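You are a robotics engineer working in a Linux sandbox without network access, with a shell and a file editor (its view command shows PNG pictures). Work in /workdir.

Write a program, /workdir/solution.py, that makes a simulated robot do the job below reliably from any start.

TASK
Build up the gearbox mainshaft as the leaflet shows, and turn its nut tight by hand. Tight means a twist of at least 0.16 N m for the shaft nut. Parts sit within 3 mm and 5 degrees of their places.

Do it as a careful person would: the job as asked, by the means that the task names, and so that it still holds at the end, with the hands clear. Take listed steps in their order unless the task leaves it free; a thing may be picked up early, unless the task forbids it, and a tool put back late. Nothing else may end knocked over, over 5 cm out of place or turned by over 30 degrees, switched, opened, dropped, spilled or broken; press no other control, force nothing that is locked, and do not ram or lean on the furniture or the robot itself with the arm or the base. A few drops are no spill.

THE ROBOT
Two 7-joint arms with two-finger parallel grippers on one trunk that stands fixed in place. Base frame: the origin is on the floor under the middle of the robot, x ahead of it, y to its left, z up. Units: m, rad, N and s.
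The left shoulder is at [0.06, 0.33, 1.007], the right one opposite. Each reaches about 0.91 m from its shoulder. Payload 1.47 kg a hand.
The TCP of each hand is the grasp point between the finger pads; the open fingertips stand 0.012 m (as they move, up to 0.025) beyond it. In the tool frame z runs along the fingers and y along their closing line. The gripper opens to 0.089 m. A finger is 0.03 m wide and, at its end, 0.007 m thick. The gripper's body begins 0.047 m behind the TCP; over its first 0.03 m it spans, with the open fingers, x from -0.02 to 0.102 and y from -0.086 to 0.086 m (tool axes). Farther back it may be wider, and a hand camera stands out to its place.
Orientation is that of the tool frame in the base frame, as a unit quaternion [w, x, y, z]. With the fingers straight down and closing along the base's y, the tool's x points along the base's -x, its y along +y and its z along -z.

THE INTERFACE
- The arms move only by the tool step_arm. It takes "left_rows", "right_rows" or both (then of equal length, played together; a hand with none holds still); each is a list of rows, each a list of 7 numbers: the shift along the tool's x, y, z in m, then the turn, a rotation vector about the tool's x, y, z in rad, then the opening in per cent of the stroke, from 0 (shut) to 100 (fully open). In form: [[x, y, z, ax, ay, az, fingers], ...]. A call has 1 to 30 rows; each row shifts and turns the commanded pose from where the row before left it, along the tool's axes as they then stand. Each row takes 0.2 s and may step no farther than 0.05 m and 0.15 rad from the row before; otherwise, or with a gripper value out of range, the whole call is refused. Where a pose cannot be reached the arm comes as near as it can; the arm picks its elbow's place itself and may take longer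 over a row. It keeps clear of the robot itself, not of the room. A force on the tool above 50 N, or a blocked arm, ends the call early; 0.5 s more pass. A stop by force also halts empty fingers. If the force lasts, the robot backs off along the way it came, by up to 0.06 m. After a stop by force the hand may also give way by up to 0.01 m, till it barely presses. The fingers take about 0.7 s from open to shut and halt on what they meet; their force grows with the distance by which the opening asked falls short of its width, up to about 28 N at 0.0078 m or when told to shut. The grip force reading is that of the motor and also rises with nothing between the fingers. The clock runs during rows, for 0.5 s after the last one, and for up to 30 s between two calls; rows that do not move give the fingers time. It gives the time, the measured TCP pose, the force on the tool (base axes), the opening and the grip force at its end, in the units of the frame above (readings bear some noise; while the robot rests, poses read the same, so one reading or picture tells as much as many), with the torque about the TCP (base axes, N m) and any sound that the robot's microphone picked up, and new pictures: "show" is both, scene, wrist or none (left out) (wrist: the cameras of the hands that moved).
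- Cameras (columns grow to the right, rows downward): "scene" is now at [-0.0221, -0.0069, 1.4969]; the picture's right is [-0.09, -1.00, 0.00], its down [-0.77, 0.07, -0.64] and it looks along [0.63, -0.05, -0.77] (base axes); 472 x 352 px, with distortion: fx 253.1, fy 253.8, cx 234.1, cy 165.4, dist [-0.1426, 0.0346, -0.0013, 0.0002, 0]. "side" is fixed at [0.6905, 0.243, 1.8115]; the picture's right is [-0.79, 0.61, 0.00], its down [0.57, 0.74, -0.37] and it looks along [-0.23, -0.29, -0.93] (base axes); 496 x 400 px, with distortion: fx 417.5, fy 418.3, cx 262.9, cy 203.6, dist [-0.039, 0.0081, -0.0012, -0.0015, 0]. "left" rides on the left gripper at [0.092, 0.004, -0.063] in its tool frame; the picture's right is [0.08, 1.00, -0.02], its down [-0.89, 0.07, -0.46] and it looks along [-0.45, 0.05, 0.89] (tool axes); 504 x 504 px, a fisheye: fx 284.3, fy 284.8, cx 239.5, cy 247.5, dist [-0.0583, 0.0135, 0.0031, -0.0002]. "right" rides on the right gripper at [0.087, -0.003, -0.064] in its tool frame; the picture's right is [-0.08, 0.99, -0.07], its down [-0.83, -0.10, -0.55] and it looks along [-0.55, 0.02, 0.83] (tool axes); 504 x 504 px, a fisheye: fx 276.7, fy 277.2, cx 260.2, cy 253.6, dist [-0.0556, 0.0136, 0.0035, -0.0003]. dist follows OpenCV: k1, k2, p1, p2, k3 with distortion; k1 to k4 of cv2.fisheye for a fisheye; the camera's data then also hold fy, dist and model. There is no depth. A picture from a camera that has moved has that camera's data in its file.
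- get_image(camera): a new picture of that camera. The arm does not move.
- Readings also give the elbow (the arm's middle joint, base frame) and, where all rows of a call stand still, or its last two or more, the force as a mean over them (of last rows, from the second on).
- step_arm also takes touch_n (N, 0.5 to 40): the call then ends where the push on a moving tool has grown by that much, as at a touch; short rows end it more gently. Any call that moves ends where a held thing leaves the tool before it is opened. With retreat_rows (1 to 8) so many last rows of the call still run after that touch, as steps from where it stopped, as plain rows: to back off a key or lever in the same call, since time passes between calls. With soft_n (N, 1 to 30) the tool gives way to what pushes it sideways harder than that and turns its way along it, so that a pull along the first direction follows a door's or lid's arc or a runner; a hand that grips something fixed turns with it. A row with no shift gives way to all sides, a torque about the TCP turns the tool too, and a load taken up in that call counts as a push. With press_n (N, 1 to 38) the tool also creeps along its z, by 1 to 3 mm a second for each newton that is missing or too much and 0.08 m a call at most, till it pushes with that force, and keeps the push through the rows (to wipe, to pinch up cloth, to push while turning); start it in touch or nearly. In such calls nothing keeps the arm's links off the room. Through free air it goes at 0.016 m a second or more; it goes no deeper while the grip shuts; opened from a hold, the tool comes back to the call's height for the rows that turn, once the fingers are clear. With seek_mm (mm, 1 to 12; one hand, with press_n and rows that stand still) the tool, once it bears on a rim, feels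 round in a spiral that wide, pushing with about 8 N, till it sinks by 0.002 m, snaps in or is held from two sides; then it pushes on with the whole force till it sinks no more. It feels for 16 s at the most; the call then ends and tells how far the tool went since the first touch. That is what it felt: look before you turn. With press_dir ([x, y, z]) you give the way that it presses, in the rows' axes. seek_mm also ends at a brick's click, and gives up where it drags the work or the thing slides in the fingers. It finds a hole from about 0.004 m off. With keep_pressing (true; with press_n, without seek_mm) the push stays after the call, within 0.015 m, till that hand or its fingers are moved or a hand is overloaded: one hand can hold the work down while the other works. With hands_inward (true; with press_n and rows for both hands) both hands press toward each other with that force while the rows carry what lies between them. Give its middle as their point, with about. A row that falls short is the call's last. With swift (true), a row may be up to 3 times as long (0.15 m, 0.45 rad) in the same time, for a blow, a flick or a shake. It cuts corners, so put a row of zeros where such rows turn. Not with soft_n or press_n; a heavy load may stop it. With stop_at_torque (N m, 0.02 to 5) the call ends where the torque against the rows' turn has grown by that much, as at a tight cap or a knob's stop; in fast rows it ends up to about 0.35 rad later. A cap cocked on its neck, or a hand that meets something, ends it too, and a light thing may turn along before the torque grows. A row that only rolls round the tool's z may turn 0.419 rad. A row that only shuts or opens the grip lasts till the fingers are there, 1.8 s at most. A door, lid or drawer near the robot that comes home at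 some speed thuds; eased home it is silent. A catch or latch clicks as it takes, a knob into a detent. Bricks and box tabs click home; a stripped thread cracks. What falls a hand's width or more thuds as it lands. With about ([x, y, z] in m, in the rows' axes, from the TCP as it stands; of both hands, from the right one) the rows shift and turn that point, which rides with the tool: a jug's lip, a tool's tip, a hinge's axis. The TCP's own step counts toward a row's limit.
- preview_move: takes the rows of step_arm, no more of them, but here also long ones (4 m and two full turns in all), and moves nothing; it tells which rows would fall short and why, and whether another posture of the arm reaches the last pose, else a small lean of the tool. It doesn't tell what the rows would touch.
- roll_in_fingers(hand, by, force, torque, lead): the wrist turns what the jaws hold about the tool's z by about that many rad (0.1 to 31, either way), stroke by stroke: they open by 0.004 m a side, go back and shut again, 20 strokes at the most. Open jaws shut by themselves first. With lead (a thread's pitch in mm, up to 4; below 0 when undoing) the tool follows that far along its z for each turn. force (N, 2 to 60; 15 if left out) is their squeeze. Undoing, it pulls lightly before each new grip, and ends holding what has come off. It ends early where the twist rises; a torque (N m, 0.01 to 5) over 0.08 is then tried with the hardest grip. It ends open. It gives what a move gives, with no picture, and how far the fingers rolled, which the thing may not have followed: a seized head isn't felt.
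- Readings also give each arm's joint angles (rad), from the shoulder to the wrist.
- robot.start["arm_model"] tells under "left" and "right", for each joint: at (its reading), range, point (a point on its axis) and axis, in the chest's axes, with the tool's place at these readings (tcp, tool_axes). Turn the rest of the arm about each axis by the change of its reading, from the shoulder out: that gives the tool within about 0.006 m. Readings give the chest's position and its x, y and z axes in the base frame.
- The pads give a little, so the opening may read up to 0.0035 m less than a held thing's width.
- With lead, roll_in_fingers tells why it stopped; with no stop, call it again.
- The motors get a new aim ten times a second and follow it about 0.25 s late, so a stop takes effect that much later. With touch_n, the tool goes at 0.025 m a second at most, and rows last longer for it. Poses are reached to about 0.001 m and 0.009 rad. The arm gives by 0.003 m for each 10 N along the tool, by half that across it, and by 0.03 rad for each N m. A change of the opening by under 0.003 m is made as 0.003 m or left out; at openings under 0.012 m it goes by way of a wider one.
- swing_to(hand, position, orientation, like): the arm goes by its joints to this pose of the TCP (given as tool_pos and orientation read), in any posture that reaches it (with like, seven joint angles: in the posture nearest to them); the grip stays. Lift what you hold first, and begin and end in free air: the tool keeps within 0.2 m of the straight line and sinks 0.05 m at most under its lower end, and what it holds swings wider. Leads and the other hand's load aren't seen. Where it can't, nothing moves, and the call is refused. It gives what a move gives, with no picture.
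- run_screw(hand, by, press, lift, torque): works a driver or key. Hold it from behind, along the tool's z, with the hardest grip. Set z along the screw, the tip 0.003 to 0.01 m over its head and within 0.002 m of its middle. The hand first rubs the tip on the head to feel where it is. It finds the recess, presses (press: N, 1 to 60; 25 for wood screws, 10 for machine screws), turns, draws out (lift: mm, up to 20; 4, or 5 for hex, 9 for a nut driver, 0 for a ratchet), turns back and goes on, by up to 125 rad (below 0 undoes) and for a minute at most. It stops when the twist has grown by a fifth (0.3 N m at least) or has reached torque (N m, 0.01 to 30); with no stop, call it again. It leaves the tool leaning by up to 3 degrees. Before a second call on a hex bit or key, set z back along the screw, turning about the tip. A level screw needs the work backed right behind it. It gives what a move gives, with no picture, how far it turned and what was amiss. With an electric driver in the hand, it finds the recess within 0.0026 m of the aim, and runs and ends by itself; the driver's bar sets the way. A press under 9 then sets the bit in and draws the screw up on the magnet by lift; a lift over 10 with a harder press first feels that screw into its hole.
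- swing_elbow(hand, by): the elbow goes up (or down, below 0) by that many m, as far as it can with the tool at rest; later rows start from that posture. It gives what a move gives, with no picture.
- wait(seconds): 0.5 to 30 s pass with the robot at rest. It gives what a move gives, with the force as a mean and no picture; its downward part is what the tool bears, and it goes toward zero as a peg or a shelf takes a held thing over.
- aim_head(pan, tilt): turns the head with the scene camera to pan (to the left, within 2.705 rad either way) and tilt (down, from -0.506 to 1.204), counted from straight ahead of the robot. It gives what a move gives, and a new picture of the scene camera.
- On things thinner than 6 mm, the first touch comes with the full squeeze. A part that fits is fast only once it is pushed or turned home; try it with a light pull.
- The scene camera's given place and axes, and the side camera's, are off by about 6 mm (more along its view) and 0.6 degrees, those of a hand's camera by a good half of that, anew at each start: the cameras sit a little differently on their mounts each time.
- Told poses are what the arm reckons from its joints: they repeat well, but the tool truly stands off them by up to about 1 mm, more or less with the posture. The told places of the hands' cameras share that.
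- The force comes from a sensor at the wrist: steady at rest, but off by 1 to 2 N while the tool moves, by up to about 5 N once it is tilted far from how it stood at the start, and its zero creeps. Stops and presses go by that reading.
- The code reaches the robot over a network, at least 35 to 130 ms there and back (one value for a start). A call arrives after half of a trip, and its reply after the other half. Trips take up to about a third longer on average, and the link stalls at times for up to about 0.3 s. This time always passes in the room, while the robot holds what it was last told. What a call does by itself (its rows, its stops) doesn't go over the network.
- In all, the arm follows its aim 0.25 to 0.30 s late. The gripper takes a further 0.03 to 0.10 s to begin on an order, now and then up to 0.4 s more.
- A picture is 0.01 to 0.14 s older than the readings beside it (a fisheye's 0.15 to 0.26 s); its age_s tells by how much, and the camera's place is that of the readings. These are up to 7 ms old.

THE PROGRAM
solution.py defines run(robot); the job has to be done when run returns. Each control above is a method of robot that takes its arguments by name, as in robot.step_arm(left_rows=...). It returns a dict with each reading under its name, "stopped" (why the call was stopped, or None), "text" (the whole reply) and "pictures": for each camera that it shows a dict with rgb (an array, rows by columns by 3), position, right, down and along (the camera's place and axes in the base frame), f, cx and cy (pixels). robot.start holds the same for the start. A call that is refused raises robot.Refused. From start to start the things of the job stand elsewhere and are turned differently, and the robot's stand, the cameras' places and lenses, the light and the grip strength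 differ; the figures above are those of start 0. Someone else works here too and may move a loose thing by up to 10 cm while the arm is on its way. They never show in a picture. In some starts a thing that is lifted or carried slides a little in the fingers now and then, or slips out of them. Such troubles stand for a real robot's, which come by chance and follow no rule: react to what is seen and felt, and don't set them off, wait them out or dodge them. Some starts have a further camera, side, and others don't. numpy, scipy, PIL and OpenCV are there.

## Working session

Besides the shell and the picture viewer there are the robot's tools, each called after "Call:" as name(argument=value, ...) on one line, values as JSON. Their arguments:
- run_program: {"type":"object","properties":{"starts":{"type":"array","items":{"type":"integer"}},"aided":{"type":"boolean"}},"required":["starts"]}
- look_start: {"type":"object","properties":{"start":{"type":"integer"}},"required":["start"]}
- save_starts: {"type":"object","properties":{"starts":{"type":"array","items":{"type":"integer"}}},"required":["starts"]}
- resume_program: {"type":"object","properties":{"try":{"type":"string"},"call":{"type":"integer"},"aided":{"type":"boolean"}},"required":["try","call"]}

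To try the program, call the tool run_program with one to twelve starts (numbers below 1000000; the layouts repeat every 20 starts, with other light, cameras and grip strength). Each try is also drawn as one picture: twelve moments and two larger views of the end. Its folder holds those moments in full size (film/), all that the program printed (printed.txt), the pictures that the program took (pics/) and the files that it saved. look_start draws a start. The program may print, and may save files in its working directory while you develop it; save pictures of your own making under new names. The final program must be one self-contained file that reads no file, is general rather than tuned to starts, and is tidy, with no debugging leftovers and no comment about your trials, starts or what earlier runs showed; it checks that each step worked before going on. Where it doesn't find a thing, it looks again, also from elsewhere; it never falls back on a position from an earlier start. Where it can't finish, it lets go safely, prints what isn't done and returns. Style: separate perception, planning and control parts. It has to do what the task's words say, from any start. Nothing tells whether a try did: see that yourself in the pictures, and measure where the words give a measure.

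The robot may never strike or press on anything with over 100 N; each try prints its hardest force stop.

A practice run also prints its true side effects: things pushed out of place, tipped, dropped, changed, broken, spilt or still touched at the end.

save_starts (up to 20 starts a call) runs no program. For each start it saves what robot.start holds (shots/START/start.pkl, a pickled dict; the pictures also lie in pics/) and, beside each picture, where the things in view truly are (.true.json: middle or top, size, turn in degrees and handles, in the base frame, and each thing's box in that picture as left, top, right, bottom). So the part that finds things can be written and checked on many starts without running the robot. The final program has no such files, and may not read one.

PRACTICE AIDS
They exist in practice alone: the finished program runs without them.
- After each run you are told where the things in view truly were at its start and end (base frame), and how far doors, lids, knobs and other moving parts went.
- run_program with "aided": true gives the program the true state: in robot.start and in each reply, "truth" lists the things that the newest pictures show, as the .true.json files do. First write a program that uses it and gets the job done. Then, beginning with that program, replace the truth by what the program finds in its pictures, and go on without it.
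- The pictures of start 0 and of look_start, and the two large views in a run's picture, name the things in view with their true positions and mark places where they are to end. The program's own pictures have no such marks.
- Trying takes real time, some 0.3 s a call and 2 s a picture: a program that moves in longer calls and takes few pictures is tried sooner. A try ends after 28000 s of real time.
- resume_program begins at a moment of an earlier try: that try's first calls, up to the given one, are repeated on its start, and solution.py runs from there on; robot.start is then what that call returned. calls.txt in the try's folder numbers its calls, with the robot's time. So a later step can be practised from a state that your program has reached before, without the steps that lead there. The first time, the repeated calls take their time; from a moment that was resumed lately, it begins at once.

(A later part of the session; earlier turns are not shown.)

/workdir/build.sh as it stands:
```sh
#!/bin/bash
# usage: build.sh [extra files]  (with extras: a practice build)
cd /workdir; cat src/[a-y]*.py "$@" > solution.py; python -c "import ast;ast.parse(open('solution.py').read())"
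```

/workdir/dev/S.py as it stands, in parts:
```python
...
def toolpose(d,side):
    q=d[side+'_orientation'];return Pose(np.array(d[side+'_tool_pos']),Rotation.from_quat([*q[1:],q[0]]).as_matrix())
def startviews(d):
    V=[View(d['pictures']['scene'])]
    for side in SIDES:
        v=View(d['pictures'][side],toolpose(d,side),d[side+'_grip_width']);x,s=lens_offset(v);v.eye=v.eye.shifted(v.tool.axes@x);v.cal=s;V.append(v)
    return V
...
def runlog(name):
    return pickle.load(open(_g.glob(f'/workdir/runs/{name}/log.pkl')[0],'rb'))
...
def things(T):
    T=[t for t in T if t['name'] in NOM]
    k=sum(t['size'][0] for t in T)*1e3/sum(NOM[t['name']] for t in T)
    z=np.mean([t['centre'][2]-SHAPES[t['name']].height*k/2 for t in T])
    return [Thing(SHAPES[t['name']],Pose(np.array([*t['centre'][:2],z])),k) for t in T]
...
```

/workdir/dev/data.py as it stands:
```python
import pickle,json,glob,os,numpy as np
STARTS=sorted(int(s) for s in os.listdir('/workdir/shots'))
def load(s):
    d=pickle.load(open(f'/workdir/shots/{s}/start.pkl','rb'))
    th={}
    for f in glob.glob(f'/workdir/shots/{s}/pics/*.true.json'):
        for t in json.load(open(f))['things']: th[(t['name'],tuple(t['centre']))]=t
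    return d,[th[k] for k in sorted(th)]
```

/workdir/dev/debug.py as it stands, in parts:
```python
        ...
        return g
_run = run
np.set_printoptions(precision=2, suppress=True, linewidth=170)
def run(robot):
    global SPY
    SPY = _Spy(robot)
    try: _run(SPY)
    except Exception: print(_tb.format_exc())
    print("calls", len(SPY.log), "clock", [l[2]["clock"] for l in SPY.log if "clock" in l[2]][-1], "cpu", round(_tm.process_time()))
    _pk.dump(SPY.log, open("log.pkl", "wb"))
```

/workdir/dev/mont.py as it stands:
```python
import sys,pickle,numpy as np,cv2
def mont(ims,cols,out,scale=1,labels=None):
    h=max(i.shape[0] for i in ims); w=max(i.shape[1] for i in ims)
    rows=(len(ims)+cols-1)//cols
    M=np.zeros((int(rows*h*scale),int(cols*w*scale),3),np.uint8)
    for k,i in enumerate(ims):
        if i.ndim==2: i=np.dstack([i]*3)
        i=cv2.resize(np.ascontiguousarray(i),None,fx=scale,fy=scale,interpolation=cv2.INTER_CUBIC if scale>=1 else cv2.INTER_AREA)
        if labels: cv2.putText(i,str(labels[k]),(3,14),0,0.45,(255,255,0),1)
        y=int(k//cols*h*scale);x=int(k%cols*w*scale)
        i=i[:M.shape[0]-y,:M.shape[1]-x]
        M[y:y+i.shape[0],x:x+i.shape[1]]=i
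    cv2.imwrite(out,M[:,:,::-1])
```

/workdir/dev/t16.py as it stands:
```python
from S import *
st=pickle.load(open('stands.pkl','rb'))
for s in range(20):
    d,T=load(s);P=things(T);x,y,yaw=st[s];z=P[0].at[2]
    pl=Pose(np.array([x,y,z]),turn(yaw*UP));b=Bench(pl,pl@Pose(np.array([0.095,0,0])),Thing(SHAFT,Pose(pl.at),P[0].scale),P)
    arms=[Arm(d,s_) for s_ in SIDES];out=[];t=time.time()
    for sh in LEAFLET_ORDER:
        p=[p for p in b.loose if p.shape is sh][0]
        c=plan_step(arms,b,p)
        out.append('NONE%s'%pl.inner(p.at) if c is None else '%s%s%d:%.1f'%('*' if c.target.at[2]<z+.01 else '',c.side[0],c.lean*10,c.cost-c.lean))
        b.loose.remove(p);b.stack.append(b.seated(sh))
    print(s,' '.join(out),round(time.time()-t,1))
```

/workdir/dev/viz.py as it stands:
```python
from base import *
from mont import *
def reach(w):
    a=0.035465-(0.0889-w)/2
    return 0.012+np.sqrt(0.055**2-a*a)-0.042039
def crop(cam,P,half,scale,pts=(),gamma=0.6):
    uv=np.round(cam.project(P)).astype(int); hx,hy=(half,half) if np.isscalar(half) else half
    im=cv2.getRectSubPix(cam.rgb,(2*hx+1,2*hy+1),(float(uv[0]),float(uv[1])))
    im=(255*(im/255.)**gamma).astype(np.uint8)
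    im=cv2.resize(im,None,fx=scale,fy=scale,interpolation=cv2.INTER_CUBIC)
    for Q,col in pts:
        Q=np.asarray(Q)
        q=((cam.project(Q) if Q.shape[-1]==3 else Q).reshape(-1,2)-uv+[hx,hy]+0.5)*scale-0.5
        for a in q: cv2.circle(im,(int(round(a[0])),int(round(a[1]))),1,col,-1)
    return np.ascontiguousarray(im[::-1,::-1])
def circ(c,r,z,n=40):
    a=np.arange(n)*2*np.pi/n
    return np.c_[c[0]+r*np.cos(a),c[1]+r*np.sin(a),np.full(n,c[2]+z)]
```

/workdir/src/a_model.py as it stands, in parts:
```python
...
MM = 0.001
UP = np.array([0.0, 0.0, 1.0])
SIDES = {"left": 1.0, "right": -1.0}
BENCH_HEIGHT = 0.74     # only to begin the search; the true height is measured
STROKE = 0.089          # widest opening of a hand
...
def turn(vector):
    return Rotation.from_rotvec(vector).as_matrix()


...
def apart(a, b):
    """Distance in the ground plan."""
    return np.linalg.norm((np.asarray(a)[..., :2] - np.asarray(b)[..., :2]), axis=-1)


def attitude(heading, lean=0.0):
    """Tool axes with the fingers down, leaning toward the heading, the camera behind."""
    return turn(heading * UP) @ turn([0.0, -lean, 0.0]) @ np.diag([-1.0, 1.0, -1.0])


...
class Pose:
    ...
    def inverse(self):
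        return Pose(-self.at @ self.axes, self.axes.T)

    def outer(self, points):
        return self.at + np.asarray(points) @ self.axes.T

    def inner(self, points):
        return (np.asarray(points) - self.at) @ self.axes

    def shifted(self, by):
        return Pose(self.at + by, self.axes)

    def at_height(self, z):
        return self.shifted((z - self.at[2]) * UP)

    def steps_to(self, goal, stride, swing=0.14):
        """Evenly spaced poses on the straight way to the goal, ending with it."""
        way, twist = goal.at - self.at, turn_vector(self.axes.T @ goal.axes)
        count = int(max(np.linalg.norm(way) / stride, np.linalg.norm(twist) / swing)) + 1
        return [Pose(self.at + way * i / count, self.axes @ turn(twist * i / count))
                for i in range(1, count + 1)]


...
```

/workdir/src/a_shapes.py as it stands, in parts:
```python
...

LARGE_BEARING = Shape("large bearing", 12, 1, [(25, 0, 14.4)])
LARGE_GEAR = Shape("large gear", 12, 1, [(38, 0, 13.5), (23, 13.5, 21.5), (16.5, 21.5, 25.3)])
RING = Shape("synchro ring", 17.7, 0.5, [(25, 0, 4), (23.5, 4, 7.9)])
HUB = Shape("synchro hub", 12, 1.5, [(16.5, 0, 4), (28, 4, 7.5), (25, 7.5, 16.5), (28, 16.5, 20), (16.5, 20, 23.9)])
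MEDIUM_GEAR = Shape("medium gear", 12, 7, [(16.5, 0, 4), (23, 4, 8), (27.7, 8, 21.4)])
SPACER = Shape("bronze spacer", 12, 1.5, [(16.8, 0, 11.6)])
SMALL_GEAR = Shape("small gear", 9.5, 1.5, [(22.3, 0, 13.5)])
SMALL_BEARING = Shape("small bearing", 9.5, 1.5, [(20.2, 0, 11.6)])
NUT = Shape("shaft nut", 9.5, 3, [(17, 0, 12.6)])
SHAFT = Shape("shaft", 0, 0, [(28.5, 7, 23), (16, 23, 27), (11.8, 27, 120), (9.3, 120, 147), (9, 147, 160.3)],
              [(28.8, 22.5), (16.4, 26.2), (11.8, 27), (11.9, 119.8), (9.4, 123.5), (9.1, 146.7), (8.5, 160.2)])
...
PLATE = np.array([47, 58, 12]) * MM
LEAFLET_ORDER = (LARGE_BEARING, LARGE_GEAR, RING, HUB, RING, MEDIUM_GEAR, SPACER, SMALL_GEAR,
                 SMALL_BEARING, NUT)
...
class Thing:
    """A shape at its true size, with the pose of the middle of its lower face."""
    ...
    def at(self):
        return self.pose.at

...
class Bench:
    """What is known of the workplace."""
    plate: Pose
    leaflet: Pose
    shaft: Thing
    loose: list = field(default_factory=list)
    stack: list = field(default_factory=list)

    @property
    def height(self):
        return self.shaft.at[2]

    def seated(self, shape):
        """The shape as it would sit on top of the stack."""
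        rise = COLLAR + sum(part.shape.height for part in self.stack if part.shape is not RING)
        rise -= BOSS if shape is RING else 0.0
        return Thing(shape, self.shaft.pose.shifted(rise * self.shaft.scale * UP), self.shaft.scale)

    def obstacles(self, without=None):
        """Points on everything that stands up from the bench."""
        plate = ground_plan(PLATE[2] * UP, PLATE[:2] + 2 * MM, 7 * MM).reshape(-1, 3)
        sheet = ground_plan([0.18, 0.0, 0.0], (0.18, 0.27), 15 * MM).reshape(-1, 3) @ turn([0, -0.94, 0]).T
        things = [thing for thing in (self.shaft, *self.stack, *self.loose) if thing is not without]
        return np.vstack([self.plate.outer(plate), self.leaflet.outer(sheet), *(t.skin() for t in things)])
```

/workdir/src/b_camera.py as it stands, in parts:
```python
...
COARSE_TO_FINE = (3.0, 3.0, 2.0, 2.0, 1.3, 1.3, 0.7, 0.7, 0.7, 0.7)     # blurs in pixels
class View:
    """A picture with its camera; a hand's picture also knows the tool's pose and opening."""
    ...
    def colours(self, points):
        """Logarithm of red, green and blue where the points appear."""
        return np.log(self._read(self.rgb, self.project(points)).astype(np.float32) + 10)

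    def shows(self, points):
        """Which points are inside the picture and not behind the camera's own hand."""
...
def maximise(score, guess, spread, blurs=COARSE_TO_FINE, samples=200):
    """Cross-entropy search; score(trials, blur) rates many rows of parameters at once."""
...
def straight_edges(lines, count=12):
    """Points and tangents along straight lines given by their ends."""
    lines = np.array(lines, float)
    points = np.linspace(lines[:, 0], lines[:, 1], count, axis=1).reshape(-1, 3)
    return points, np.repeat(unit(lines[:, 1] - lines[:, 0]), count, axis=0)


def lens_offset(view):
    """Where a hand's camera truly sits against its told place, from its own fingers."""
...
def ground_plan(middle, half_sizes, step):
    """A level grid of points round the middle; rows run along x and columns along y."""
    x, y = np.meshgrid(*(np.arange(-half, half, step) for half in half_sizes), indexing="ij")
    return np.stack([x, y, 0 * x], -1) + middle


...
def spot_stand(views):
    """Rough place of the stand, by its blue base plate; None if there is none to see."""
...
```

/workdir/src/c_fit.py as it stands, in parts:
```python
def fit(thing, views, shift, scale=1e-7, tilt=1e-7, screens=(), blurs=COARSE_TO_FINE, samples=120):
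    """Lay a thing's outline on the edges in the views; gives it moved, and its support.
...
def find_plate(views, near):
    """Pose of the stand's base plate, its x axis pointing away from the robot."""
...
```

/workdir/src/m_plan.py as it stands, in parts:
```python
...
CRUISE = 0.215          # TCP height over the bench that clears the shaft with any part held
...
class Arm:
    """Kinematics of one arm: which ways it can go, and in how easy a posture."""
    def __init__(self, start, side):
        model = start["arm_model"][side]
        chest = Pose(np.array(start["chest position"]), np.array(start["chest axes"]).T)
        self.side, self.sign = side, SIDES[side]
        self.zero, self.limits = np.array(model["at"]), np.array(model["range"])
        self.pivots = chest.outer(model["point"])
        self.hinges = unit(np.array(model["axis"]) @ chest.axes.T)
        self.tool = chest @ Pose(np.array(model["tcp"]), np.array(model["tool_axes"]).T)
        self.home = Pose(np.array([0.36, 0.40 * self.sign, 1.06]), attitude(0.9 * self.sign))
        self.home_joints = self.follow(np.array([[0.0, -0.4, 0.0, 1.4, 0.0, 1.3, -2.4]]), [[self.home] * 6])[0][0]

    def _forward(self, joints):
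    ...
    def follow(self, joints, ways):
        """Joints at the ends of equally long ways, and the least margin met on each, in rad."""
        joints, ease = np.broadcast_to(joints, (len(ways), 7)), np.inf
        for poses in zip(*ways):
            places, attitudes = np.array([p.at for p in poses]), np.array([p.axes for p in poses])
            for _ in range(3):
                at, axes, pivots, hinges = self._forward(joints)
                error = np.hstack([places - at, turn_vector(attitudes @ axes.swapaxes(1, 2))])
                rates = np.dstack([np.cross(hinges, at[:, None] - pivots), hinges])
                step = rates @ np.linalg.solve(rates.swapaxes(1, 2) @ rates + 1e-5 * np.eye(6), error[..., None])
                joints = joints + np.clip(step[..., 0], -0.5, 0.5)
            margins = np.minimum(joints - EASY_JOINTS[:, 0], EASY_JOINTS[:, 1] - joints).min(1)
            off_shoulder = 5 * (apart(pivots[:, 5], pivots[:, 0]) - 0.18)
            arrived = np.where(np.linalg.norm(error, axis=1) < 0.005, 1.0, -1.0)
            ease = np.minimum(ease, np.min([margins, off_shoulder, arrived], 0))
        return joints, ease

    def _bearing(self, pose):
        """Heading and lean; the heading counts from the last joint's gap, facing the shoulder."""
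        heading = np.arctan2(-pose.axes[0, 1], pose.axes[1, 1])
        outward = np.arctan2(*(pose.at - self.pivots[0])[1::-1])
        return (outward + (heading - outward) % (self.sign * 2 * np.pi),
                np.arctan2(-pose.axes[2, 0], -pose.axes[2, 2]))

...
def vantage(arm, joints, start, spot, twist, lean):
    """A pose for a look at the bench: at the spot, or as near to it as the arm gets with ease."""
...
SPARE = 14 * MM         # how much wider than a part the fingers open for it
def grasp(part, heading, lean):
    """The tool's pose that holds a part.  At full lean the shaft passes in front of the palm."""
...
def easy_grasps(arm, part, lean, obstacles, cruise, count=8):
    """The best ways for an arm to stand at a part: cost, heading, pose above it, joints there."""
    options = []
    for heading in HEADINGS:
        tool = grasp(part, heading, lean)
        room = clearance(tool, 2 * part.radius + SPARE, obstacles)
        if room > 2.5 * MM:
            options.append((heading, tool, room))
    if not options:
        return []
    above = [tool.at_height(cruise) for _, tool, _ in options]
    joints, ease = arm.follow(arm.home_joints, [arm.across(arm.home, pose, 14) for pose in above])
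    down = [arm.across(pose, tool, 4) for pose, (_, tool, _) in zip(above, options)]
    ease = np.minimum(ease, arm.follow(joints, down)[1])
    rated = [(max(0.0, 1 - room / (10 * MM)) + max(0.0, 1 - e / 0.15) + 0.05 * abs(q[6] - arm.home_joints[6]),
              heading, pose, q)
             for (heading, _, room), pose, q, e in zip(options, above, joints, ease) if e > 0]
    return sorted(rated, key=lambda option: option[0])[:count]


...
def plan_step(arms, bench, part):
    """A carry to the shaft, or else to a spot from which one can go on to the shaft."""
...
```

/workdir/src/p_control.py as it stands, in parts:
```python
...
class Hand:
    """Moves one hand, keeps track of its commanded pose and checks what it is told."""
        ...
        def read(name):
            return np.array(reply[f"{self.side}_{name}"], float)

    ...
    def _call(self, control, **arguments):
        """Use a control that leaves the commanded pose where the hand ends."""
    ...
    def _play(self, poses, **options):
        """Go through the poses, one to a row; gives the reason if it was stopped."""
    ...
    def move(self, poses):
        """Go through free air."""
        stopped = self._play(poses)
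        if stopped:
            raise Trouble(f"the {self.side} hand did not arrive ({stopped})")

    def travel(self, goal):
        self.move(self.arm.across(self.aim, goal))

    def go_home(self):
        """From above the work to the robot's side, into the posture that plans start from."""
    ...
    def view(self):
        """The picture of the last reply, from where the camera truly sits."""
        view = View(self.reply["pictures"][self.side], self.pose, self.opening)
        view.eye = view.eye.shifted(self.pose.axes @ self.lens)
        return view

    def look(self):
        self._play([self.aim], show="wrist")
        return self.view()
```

```bash
cd /workdir/dev; cat > t17.py <<'E'
from S import *
st=pickle.load(open('stands.pkl','rb'));ims=[]
for s in (4,15,18):
    d,T=load(s);P=things(T);x,y,yaw=st[s];z=P[0].at[2];V=startviews(d)
    pl=Pose(np.array([x,y,z]),turn(yaw*UP));g=pl.outer(ground_plan([0.05,0,0],(0.25,0.45),0.001))
    for v in V[1:]:
        ims.append((np.clip(np.exp(v.colours(g))-10,0,255)*v.shows(g)[...,None]).astype(np.uint8)[::-1,::-1])
mont(ims,2,'a.png',0.8)
for s in STARTS:
    x,y,yaw=st[s%20];pl=Pose(np.array([x,y,0]),turn(yaw*UP))
    for t in load(s)[1]:
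        if 'leaf' in t['name']: print(s,pl.inner(t['centre'])*1e3,t['size'],t['yaw']+90-np.degrees(yaw),t.get('tilt'))
E
python t17.py
```

```text
5 [214.29 -22.02 874.  ] [0.417, 0.191, 0.264] 3.125 0
7 [194.06  39.35 862.  ] [0.398, 0.183, 0.252] 3.31121826171875 0
11 [208.36 -24.39 874.  ] [0.435, 0.199, 0.275] -1.0474907159805298 0
13 [193.23   7.54 886.  ] [0.436, 0.2, 0.275] 1.8201675415039062 0
27 [194.06  39.35 862.  ] [0.398, 0.183, 0.252] 3.31121826171875 0
1030 [208.   17.5 878. ] [0.439, 0.201, 0.277] -2.0 0
3033 [193.23   7.54 886.  ] [0.436, 0.2, 0.275] 1.8201675415039062 0
800038 [226.95   5.72 886.  ] [0.439, 0.201, 0.277] 0.674346923828125 0
```

View /workdir/dev/a.png

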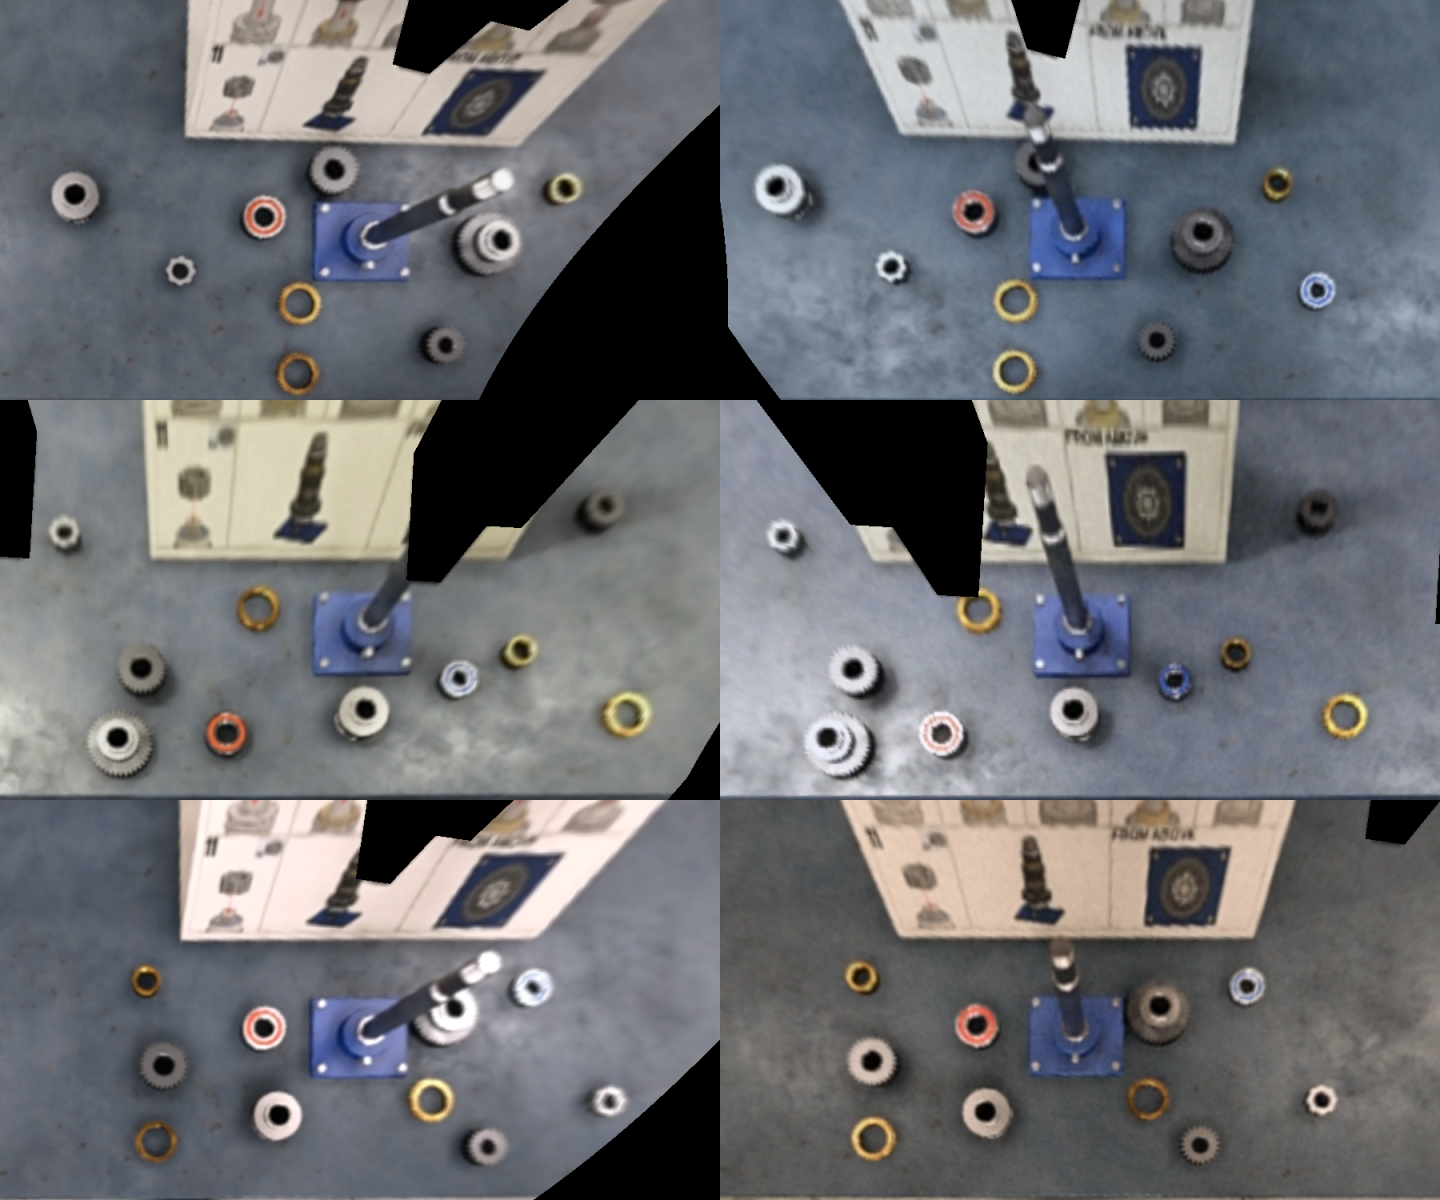

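```bash
cd /workdir && cat >> src/c_fit.py <<'E'
def find_leaflet(views, plate):
    """Points all over the bright sheet that leans behind the stand."""
    slope = np.array([np.cos(LEAFLET_SLOPE), 0.0, np.sin(LEAFLET_SLOPE)])
    border, tangents = straight_edges([[(0.1, 1), (0, 1)], [(0, 1), (0, 0)], [(0, 0), (0, -1)], [(0, -1), (0.1, -1)]])
    inward = tangents[:, ::-1] * [-1, 1]

    def on_sheet(trials, spots, inset=(0.0, 0.0)):
        x, y, skew, half_width = trials.T[..., None]
        up, across = spots[:, 0] + inset[0], spots[:, 1] * half_width + inset[1]
        return plate.outer(np.stack([x + skew * across, y + across, 0 * across], -1) + up[:, None] * slope)

    guess = np.array([0.11, 0.0, 0.0, 0.21])
    seen = [view.shows(on_sheet(guess[None], border)) for view in views]

    def score(trials, blur):
        inside, outside = (on_sheet(trials, border, way * blur * 4 * MM * inward.T) for way in (1, -1))
        return sum((np.clip((view.colours(inside) - view.colours(outside))[..., 0], -0.5, 0.5) * shown).mean(1)
                   for view, shown in zip(views, seen))

    best = maximise(score, guess, [0.03, 0.04, 0.06, 0.02], (8, 8, 5, 5) + COARSE_TO_FINE)[0]
    spots = np.array(list(itertools.product(np.arange(0, 1.6 * best[3], 12 * MM), np.linspace(-1.02, 1.02, 40))))
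    return on_sheet(best[None], spots)[0]


E
python - <<'E'
s=open('src/a_shapes.py').read()
s=s.replace("    leaflet: Pose\n","    leaflet: np.ndarray\n").replace("self.leaflet.outer(sheet)","self.leaflet")
s=s.replace("        sheet = ground_plan([0.18, 0.0, 0.0], (0.18, 0.27), 15 * MM).reshape(-1, 3) @ turn([0, -0.94, 0]).T\n","")
s=s.replace("LEAFLET_ORDER = ","LEAFLET_SLOPE = 0.945\nLEAFLET_ORDER = ")
s=s.replace("plate = ground_plan(PLATE[2] * UP, PLATE[:2] + 2 * MM, 7 * MM).reshape(-1, 3)","plate = PLATE * list(itertools.product(np.linspace(-1, 1, 17), np.linspace(-1, 1, 21), [1.0]))")
open('src/a_shapes.py','w').write(s)
s=open('dev/t16.py').read()
s=s.replace("pl@Pose(np.array([0.095,0,0]))","find_leaflet(startviews(d),pl)").replace("print(s,","print(s,pl.inner(b.leaflet[[0,39]])[:,:2].ravel().round(3)*1e3,")
open('dev/t16.py','w').write(s)
E
cd dev; python t16.py
```

```text
Traceback (most recent call last):
  File "/workdir/dev/t16.py", line 5, in <module>
    pl=Pose(np.array([x,y,z]),turn(yaw*UP));b=Bench(pl,find_leaflet(startviews(d),pl),Thing(SHAFT,Pose(pl.at),P[0].scale),P)
                                                       ~~~~~~~~~~~~^^^^^^^^^^^^^^^^^^
  File "/workdir/src/c_fit.py", line 60, in find_leaflet
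    best = maximise(score, guess, [0.03, 0.04, 0.06, 0.02], (8, 8, 5, 5) + COARSE_TO_FINE)[0]
           ~~~~~~~~^^^^^^^^^^^^^^^^^^^^^^^^^^^^^^^^^^^^^^^^^^^^^^^^^^^^^^^^^^^^^^^^^^^^^^^
  File "/workdir/src/b_camera.py", line 99, in maximise
    elite = trials[np.argsort(score(trials, blur))[-samples // 8:]] - best
                              ~~~~~^^^^^^^^^^^^^^
  File "/workdir/src/c_fit.py", line 56, in score
    inside, outside = (on_sheet(trials, border, way * blur * 4 * MM * inward.T) for way in (1, -1))
    ^^^^^^^^^^^^^^^
  File "/workdir/src/c_fit.py", line 56, in <genexpr>
    inside, outside = (on_sheet(trials, border, way * blur * 4 * MM * inward.T) for way in (1, -1))
                       ~~~~~~~~^^^^^^^^^^^^^^^^^^^^^^^^^^^^^^^^^^^^^^^^^^^^^^^^
  File "/workdir/src/c_fit.py", line 49, in on_sheet
    up, across = spots[:, 0] + inset[0], spots[:, 1] * half_width + inset[1]
                 ~~~~~~~~~~~~^~~~~~~~~~
ValueError: operands could not be broadcast together with shapes (32,) (48,) 
```

```bash
cd /workdir && python - <<'E'
s=open('src/c_fit.py').read()
s=s.replace('''    border, tangents = straight_edges([[(0.1, 1), (0, 1)], [(0, 1), (0, 0)], [(0, 0), (0, -1)], [(0, -1), (0.1, -1)]])
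    inward = tangents[:, ::-1] * [-1, 1]
''','''    corners = [(0.1, 1, 0), (0, 1, 0), (0, 0, 0), (0, -1, 0), (0.1, -1, 0)]
    border, tangents = straight_edges(list(zip(corners, corners[1:])))
    inward = np.cross(UP, tangents)
''')
open('src/c_fit.py','w').write(s)
E
cd dev; python t16.py
```

```text
0 [ 126. -239.  120.  216.] l6:0.5 l6:0.6 l6:0.3 l6:0.3 r6:0.2 r0:0.3 r0:0.0 r0:0.0 r0:0.1 *l0:0.0 3.5
1 [ 132. -224.  129.  226.] r6:0.6 r6:0.6 l6:0.4 l6:0.4 *l0:0.0 r0:0.3 r0:0.0 l0:0.0 r0:0.0 l0:0.0 3.2
2 [ 142. -201.  130.  210.] r6:0.5 r6:0.6 r6:0.3 l6:0.8 r6:0.3 r3:0.1 r0:0.0 l0:0.0 r0:0.0 r0:0.0 2.9
3 [ 131. -225.  148.  185.] l6:0.7 l6:0.8 r6:0.3 *l0:0.1 r6:0.3 r3:0.2 r3:0.0 l3:0.0 l0:0.0 l0:0.0 3.1
4 [ 118. -198.  130.  229.] r6:0.9 l6:0.7 r6:0.3 l6:0.4 r6:0.3 l0:1.2 l3:0.0 l0:0.0 l3:0.0 l0:0.0 2.7
5 [ 124. -243.  110.  191.] l6:0.6 r6:0.5 r6:0.3 l6:0.3 r6:0.1 r0:0.2 r6:0.2 l0:0.2 r0:0.0 r0:0.0 2.9
6 [ 127. -235.  134.  222.] l6:0.7 r6:0.6 l6:0.4 *l0:0.6 r6:0.3 l3:0.2 r3:0.0 l0:0.2 l0:0.0 l0:0.0 3.0
7 [ 120. -174.   97.  241.] l6:0.6 r6:0.7 r6:0.4 r6:0.4 r6:0.1 l0:0.3 r0:0.0 r0:0.3 l0:0.0 l0:0.0 2.8
8 [ 131. -228.  125.  226.] r6:0.6 l6:0.6 r6:0.3 r6:0.4 r6:0.1 r0:0.2 r0:0.0 r0:0.0 r0:0.0 r0:0.2 2.8
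9 [ 125. -281.  143.  142.] l6:0.6 r6:0.6 r6:0.4 l6:0.3 l6:0.1 r0:0.2 l0:0.0 r0:0.0 r0:0.0 l0:0.4 2.9
10 [ 100. -207.  119.  249.] r6:0.7 l6:0.6 r6:0.5 r6:0.5 l6:0.4 r0:0.6 l3:0.0 r0:0.2 l0:0.0 r0:0.0 3.2
11 [ 103. -257.  108.  198.] l6:0.6 l6:0.6 l6:0.4 l6:0.3 r6:0.9 r3:0.2 r0:0.0 r0:0.0 l6:0.2 r0:0.0 3.1
12 [ 120. -223.  128.  215.] l6:0.6 l6:0.6 r6:0.7 r6:0.4 *l3:0.4 r0:0.5 l0:0.0 l0:0.0 l0:0.0 r0:0.0 3.5
13 [  99. -220.   86.  233.] r6:0.7 r6:0.6 l6:0.4 r6:0.6 r6:0.3 l0:0.6 r0:0.0 l0:0.0 r0:0.0 l0:0.0 3.1
14 [ 150. -188.  143.  232.] l6:0.6 l6:0.5 l6:0.3 r6:0.6 r6:0.2 l0:0.2 r0:0.0 l0:0.0 l0:0.0 r0:0.0 2.5
15 [  99. -185.  101.  168.] l6:0.6 l6:0.6 r6:0.4 l6:0.4 l6:0.3 r3:0.3 r0:0.0 r3:0.0 r0:0.0 *l0:0.0 3.4
16 [  63. -266.   76.  157.] r6:0.6 r6:1.1 l6:0.3 l6:0.3 *r0:0.0 r0:0.3 l3:0.0 r0:1.2 r0:0.0 r0:0.0 3.4
17 [ 128. -231.  136.  141.] r6:0.6 l6:0.6 l6:0.3 l6:0.3 *r0:0.0 l3:0.0 l3:0.0 r0:0.0 l3:0.0 r0:0.0 3.5
18 [ 127. -228.  127.  231.] r6:0.6 l6:1.7 r6:0.5 r6:0.4 l6:0.3 l0:0.5 l0:0.0 l0:0.0 r0:0.0 r0:0.0 2.8
19 [ 145. -192.  125.  216.] l6:0.7 l6:0.6 r6:0.4 l6:0.5 l6:0.3 r0:0.6 l0:0.0 r0:0.0 r0:0.0 r0:0.0 3.0
```

```bash
cd /workdir && python - <<'E'
s=open('src/p_control.py').read()
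s=s.rstrip('\n')+'''

    def go_straight(self, goal, stride=0.03):
        self.move(self.aim.steps_to(goal, stride))

    def feel_down(self, height, force=4.0, stride=3 * MM):
        """Sink to that TCP height; tells whether something was touched before."""
        line = self.aim
        stopped = self._play(line.steps_to(line.at_height(height), stride), touch_n=force)
        if stopped and "row's line" in stopped:
            self.aim = line.at_height(self.pose.at[2])
        return bool(stopped)

    def seek(self, width, force=6.0):
        """Feel round in a spiral till the held part sinks."""
        self._play([self.aim] * 2, press_n=force, seek_mm=width / MM, press_dir=(-UP @ self.aim.axes).tolist())

    def open(self, width):
        self.holding, self.asked_opening = False, min(width, STROKE)
        self._play([self.aim])

    def shut(self):
        self.asked_opening = 0.0
        self._play([self.aim] * 2)
        self.holding = self.opening > 5 * MM

    def screw(self, angle, pitch, torque):
        self.holding = False
        self._call(self.robot.roll_in_fingers, hand=self.side, by=angle, lead=pitch / MM, torque=torque)
        self.asked_opening = self.opening


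'''
open('src/p_control.py','w').write(s)
s=open('dev/debug.py').read()
s=s.replace("_run = run\n","""_run = run
_out = open("out.txt", "w"); _print = print
def print(*a): _print(*a, file=_out, flush=True)
""").replace("print(_tb.format_exc())","_print(_tb.format_exc()[-900:])")
open('dev/debug.py','w').write(s)
E
cat > dev/j2.py <<'E'
SHAPES={s.name:s for s in LEAFLET_ORDER}
NOM={'large bearing':50.4,'large gear':75.95,'synchro ring':50.4,'synchro hub':56.25,'medium gear':55.55,'bronze spacer':33.9,'small gear':44.95,'small bearing':40.7,'shaft nut':34.15}
def things(T):
    T=[t for t in T if t['name'] in NOM]
    k=sum(t['size'][0] for t in T)*1e3/sum(NOM[t['name']] for t in T)
    z=np.mean([t['centre'][2]-SHAPES[t['name']].height*k/2 for t in T])
    return [Thing(SHAPES[t['name']],Pose(np.array([*t['centre'][:2],z])),k) for t in T]
def true(h,shape,near):
    T=[t for t in h.reply['truth'] if t['name']==shape.name] or [t for t in h.robot.get_image(camera='scene')['truth'] if t['name']==shape.name]
    return min(T,key=lambda t:np.linalg.norm(np.array(t['centre'])-near),default=None)
def report(h,part,held,tag):
    h.look();e=(h.pose@held).outer(part.height/2*UP);t=true(h,part.shape,e)
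    if t:
        H=turn(h.arm._bearing(h.pose)[0]*UP)
        print('   ',tag,'err',(np.array(t['centre'])-e)@H*1e3,'tilt',t['tilt'],'F',h.force@H,'w',h.opening)
def run(robot):
    hands={s:Hand(robot,s) for s in SIDES}
    for h in hands.values(): h.lens=lens_offset(h.view())[0]
    V=[h.view() for h in hands.values()]
    plate=find_plate(V,spot_stand(V+[View(robot.start['pictures']['scene'])])).at_height(BENCH_HEIGHT)
    for h in hands.values(): h.go_home()
    P=things(robot.start['truth']);VV={}
    for h in hands.values():
        VV[h.side]=[]
        for y,hd,lean in((0.40,0.5,0),(0.22,0.5,0),(0,0.5,.45),(0,1.2,0.2),(0,1.9,0)):
            h.travel(vantage(h.arm,h.joints,h.aim,plate.outer([0,y*h.arm.sign,CRUISE]),hd,lean));VV[h.side].append(h.look())
        h.go_home()
    V=VV['left']+VV['right'];plate=find_plate(V,plate.at+0.008*UP).at_height(P[0].at[2])
    shaft=fit(Thing(SHAFT,Pose(plate.at),P[0].scale),V,[.004,.004,0],blurs=(6,6,4,4)+COARSE_TO_FINE)[0]
    bias={s:fit(shaft,VV[s],[.001,.001,0])[0].at-shaft.at for s in SIDES};print('shaft',shaft.at*1e3,shaft.scale,{s:b*1e3 for s,b in bias.items()})
    plate=Pose(shaft.at,plate.axes)
    b=Bench(plate,find_leaflet(V,plate),shaft,P);cruise=b.height+CRUISE
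    for it in range(20):
        if len(b.stack)==10: break
        shape=LEAFLET_ORDER[len(b.stack)]
        part=[p for p in b.loose if p.shape is shape][0]
        c=plan_step([h.arm for h in hands.values()],b,part);h=hands[c.side]
        print('=====',shape.name,c.side,c.lean,round(c.pick_heading,2),round(c.put_heading,2),'call',len(SPY.log))
        try:
            g=grasp(part,c.pick_heading,c.lean);h.asked_opening=min(STROKE,2*part.radius+SPARE)
            h.travel(g.at_height(cruise));moved=False
            for z in(cruise-g.at[2],0.09,0.035):
                h.go_straight(g.shifted(z*UP));h.look();t=true(h,shape,part.at)
                if t and apart(t['centre'],part.at)>0.002:
                    print('MOVED at',z,t,part.at);b.loose.remove(part);b.loose.append(Thing(shape,Pose(np.array([*t['centre'][:2],b.height])),part.scale));moved=True;break
            if not moved:
                F=h.force
                if h.feel_down(g.at[2],stride=0.005): print('touched early',h.pose.at[2]-g.at[2])
                h.shut();held=h.pose.inverse()@part.pose;held=Pose(held.at*[1,0,1],held.axes)
                print('    w',h.opening,'under',(2*part.radius-h.opening)*1e3,'F',h.force-F,'pos',(h.pose.at-g.at)*1e3)
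                report(h,part,held,'shut')
                h.go_straight(h.aim.at_height(cruise));report(h,part,held,'lifted')
                on=c.target.at[2]>b.height+0.01
                A=attitude(c.put_heading,c.lean);put=Pose(c.target.at+bias[c.side]-A@held.at,A)
                h.travel(put.at_height(cruise))
                h.go_straight(put.shifted(((b.height+shaft.height-c.target.at[2])*on+0.006)*UP),0.015);report(h,part,held,'over');F=h.force
                for k in range(4):
                    h.feel_down(put.at[2]-0.004);gap=h.pose.at[2]-put.at[2]
                    print('    gap',(h.pose.at-put.at)*1e3,h.force-F);report(h,part,held,'touch')
                    if gap<0.002 or shape is NUT: break
                    h.seek(0.004);print('    seek',(h.pose.at-put.at)*1e3,h.force-F)
                if shape is NUT and on:
                    for k in range(3):
                        h.screw(31,0.0015,0.25);print('    screw',(h.pose.at-put.at)*1e3,h.joints,{k:v for k,v in h.reply.items() if not k.startswith(('left_','right_','chest','text','truth'))});report(h,part,held,'screwed')
                h.open(2*part.radius+SPARE);report(h,part,held,'open')
                b.loose.remove(part);(b.stack if on else b.loose).append(c.target)
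                h.go_straight(h.aim.shifted(0.05*UP));h.look()
        except Slipped as e:
            print('SLIP',h.pose.at);h.open(STROKE);h.go_straight(h.aim.at_height(cruise));h.look();h.go_home()
            T=[t for t in robot.get_image(camera='scene')['truth'] if t['name']==shape.name and all(np.linalg.norm(np.array(t['centre'])-o.at)>0.008 for o in b.stack+b.loose if o is not part and o.shape is shape)];print(T)
            b.loose.remove(part)
            if apart(T[0]['centre'],shaft.at)<0.01: b.stack.append(b.seated(shape))
            else: b.loose.append(Thing(shape,Pose(np.array([*T[0]['centre'][:2],b.height])),part.scale))
            continue
        h.go_straight(h.aim.at_height(cruise));h.look();h.go_home()
    for t in robot.get_image(camera='scene')['truth']: print(t['name'],(np.array(t['centre'])-shaft.at)*1e3,t['tilt'])
E
./build.sh dev/j2.py dev/debug.py
```

```text
(no output)
```

Call:
run_program(starts=[2], aided=true)

```text
start 2: the program ran to its end; ended at 59 s after 29 calls; force stops 0; side effects: none; picture: runs/011_start2/film.png
truly, at the start (base frame, m): large bearing middle [0.413, 0.243, 0.75], turned -164.0 degrees; large gear middle [0.504, 0.253, 0.755], turned 167.0 degrees; synchro hub middle [0.564, -0.009, 0.754], turned -38.0 degrees; medium gear middle [0.373, 0.354, 0.753], turned 113.0 degrees; bronze spacer middle [0.556, -0.277, 0.748], turned 110.0 degrees; small gear middle [0.51, -0.099, 0.749], turned 103.0 degrees; small bearing middle [0.422, 0.067, 0.748], turned -116.0 degrees; synchro ring middle [0.434, -0.024, 0.746], turned 61.0 degrees; synchro ring middle [0.45, 0.357, 0.746], turned -53.0 degrees; shaft nut middle [0.628, -0.179, 0.749], turned 132.0 degrees
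truly, at the end (base frame, m): large bearing middle [0.413, 0.243, 0.75], turned -164.0 degrees; large gear middle [0.504, 0.253, 0.755], turned 167.0 degrees; synchro hub middle [0.564, -0.009, 0.754], turned -38.0 degrees; medium gear middle [0.373, 0.354, 0.753], turned 113.0 degrees; bronze spacer middle [0.556, -0.277, 0.748], turned 110.0 degrees; small gear middle [0.51, -0.099, 0.749], turned 103.0 degrees; small bearing middle [0.422, 0.067, 0.748], turned -116.0 degrees; synchro ring middle [0.434, -0.024, 0.746], turned 61.0 degrees; synchro ring middle [0.45, 0.357, 0.746], turned -53.0 degrees; shaft nut middle [0.628, -0.179, 0.749], turned 132.0 degrees; mainshaft leaflet middle [0.731, 0.14, 0.868], turned -78.0 degrees
Traceback (most recent call last):
  File "solution.py", line 839, in run
    try: _run(SPY)
         ~~~~^^^^^
  File "solution.py", line 780, in run
    h.travel(g.at_height(cruise));moved=False
    ~~~~~~~~^^^^^^^^^^^^^^^^^^^^^
  File "solution.py", line 689, in travel
    self.move(self.arm.across(self.aim, goal))
    ~~~~~~~~~^^^^^^^^^^^^^^^^^^^^^^^^^^^^^^^^^
  File "solution.py", line 686, in move
    raise Trouble(f"the {self.side} hand did not arrive ({stopped})")
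<run_path>.Trouble: the right hand did not arrive (out of reach)
```

```bash
cd /workdir && cat runs/011_start2/out.txt | grep -v "changed by as much" | cut -c1-420
```

```text
shaft [513.64  96.71 742.32] 0.9966508504828739 {'left': array([ 0.09, -0.11,  0.  ]), 'right': array([-0.22,  0.21,  0.  ])}
===== large bearing right 0.63 -0.35 -0.0 call 29
calls 30 clock 59.0 cpu 5
```

```bash
cd /workdir/dev && cat > calls.py <<'E'
from S import *
import sys
L=runlog(sys.argv[1]);a,b=int(sys.argv[2]),int(sys.argv[3])
for i,(n,kw,r) in list(enumerate(L))[a:b+1]:
    side=kw.get('hand') or ('left' if 'left_rows' in kw else 'right')
    if 'clock' not in r: print(i,n,kw);continue
    print(i,n[:6],{k:(len(v) if 'rows' in k else v) for k,v in kw.items() if k not in('position','orientation','like','press_dir')},r['clock'],np.array(r[side+'_tool_pos'])*1e3,'F',r[side+'_contact_force'],'T',r[side+'_wrist_torque'],'w',r[side+'_grip_width'],np.array(r[side+'_joint angles']) if len(sys.argv)>4 else '',r['text'].split('head pan')[-1][24:90])
E
python calls.py 011_start2 26 30 q; python - <<'E'
from S import *
L=runlog('011_start2');a=Arm(L[0][2],'right')
p=toolpose(L[28][2],'right');q=np.array(L[28][2]['right_joint angles'])
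for r in L[29][1]['right_rows']:
    p=p@Pose(np.array(r[:3]),turn(r[3:6]));q,e=a.follow(q,[[p]])
print(p.at*1e3,q,e,a._forward(q)[2])
E
```

```text
26 step_a {'right_rows': 1, 'show': 'wrist'} 45.1 [513.2  96.7 954.7] F [0.0, -0.2, 0.1] T [0.03, 0.0, 0.0] w 0.0888 [ 0.7   0.55  0.08  1.33 -0.04  1.27 -1.22] 
27 step_a {'right_rows': 18} 49.4 [ 359.5 -399.6 1059.5] F [0.4, -0.3, 0.0] T [0.06, 0.05, -0.01] w 0.0888 [ 0.3  -0.65 -0.38  2.3  -0.23  1.45 -2.22] 
28 swing_ {'hand': 'right'} 50.6 [ 359.9 -399.6 1060. ] F [0.0, 0.0, 0.0] T [0.0, 0.0, 0.0] w 0.0888 [-0.04 -0.59 -0.14  2.3  -0.08  1.43 -2.38] 
29 step_a {'right_rows': 22} 59.0 [406.1 224.8 960.3] F [0.4, -0.3, -0.1] T [0.03, 0.03, 0.01] w 0.064 [ 0.79  0.76  0.7   1.22 -1.06  1.52 -1.22] 
[408.8  244.53 957.32] [[ 0.84  0.84  0.72  1.1  -1.13  1.56 -1.24]] [0.45] [[[ 0.06 -0.33  1.01]
  [ 0.06 -0.33  1.01]
  [ 0.21 -0.17  1.2 ]
  [ 0.2  -0.12  1.17]
  [ 0.27  0.22  1.17]
  [ 0.27  0.22  1.17]
  [ 0.33  0.27  1.08]]]
```

View /workdir/runs/011_start2/film.png

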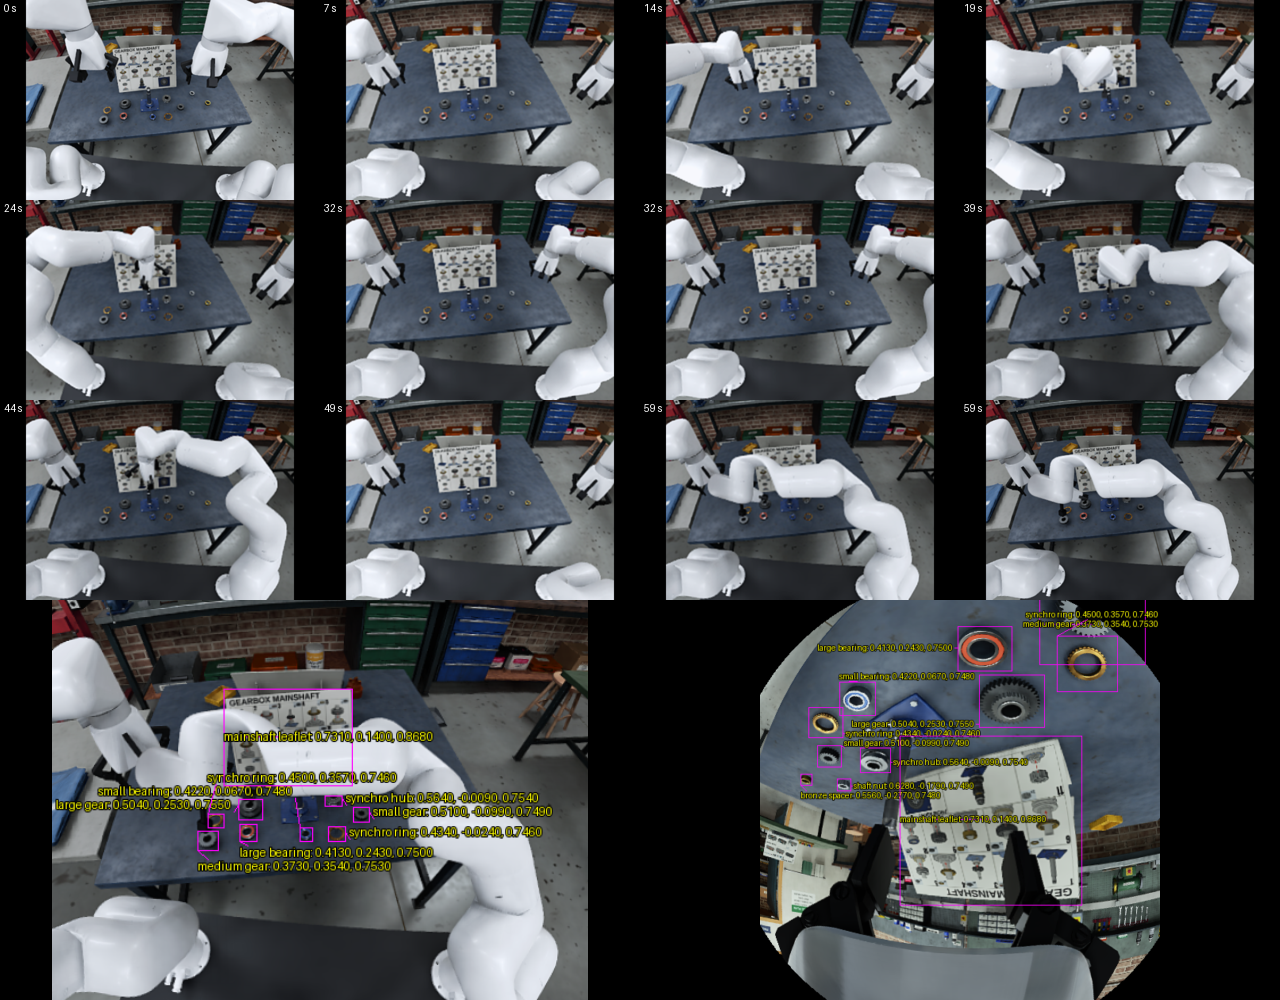

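```bash
cd /workdir && python - <<'E'
s=open('src/m_plan.py').read()
s=s.replace("Pose(np.array([0.36, 0.40 * self.sign, 1.06]), attitude(0.9 * self.sign))","Pose(np.array([0.34, 0.55 * self.sign, 1.06]), attitude(1.3 * self.sign))")
s=s.replace("[[0.0, -0.4, 0.0, 1.4, 0.0, 1.3, -2.4]]","[[-0.5, -0.4, 0.0, 2.1, 0.0, 1.3, -2.4]]")
s=s.replace("            arrived = ","            off_other_arm = 3 * (0.27 + self.sign * np.array([at[:, 1], pivots[:, 5, 1]])).min(0)\n            arrived = ").replace("off_shoulder, arrived]","off_shoulder, off_other_arm, arrived]")
s=s.replace("""    rated = [(max(0.0, 1 - room / (10 * MM)) + max(0.0, 1 - e / 0.15) + 0.05 * abs(q[6] - arm.home_joints[6]),
              heading, pose, q)""","""    rated = [(max(0.0, 1 - room / (10 * MM)) + max(0.0, 1 - e / 0.15) + 0.05 * abs(q[6] - arm.home_joints[6])
              + max(0.0, apart(part.at, arm.pivots[0]) - 0.55), heading, pose, q)""")
open('src/m_plan.py','w').write(s)
E
./build.sh dev/j2.py dev/debug.py; cd dev; python t16.py | cut -d']' -f2
```

```text
 l6:0.7 r6:0.7 r6:0.4 r6:0.4 r6:0.3 r0:0.4 r0:0.1 r0:0.1 r0:0.3 *l0:0.2 3.0
 l6:0.6 l6:0.7 l6:0.4 l6:0.4 *r0:0.1 r0:0.4 l0:0.0 l0:0.0 r0:0.1 l0:0.0 3.1
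 l6:0.6 l6:0.7 l6:0.4 r6:0.8 l6:0.3 l3:0.2 r0:0.1 l0:0.1 l0:0.0 r0:0.1 2.6
 l6:0.7 l6:1.0 l6:0.5 *l0:0.2 r6:0.5 r3:0.5 r3:0.3 l3:0.2 l0:0.1 l0:0.1 3.1
 l6:0.9 l6:0.8 l6:0.4 l6:0.4 l6:1.1 l0:1.3 l3:0.2 l0:0.0 l3:0.2 l0:0.0 2.7
 l6:0.7 r6:0.7 r6:0.4 l6:0.4 r6:0.1 r0:0.2 l6:0.2 l0:0.3 r0:0.2 r0:0.0 2.7
 l6:0.7 r6:0.9 l6:0.4 *l0:0.6 r6:0.5 l3:0.4 r3:0.2 l0:0.3 l0:0.0 l0:0.0 3.7
 r6:0.9 l6:0.9 l6:0.5 r6:0.6 l6:0.1 l0:0.2 r0:0.0 r0:0.3 l0:0.0 l0:0.0 2.8
 l6:0.9 l6:0.7 r6:0.4 l6:0.4 r6:0.2 l0:0.2 l0:0.0 r0:0.1 r0:0.1 r0:0.4 2.8
 l6:0.7 l6:0.7 r6:0.5 r6:0.4 l6:0.2 r0:0.2 r0:0.0 r0:0.0 r0:0.1 l0:0.4 2.9
 l6:1.0 r6:0.8 r6:0.5 r6:0.5 l6:0.7 r0:0.7 r3:0.2 r0:0.2 l0:0.3 r0:0.0 3.5
 r6:0.8 r6:0.8 l6:0.7 r6:0.6 r6:0.8 l3:0.4 l0:0.0 r0:0.0 r6:0.2 r0:0.0 3.0
 r6:0.9 r6:0.7 r6:0.7 r6:0.5 l6:0.8 r0:0.5 r0:0.0 l0:0.1 r0:0.0 r0:0.0 2.7
 l6:1.0 r6:0.8 r6:0.5 r6:0.6 l6:0.6 l0:0.6 r0:0.0 r0:0.0 r0:0.0 l0:0.1 3.1
 r6:0.7 r6:0.6 l6:0.4 r6:0.8 r6:0.3 l0:0.3 r0:0.0 l0:0.1 r0:0.0 r0:0.0 2.8
 r6:0.8 r6:0.9 r6:0.5 r6:0.5 r6:0.6 l3:0.5 r0:0.1 r3:0.3 r0:0.1 *l0:0.1 3.5
 r6:0.6 r6:1.2 r6:0.6 r6:0.4 r6:1.6 r0:0.4 l3:0.3 r0:1.2 r0:0.0 r0:0.1 2.8
 r6:0.6 r6:0.7 r6:0.5 r6:0.4 *r0:0.1 l3:0.2 r3:0.2 r0:0.1 l3:0.3 r0:0.1 3.3
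 l6:0.8 r6:1.2 l6:0.5 l6:0.5 l6:0.4 l0:0.5 l0:0.0 l0:0.1 r0:0.0 r0:0.0 2.7
 r6:1.0 r6:0.7 l6:0.6 r6:0.5 l6:0.7 r0:0.7 l0:0.0 r0:0.0 l0:0.1 l0:0.0 3.0
```

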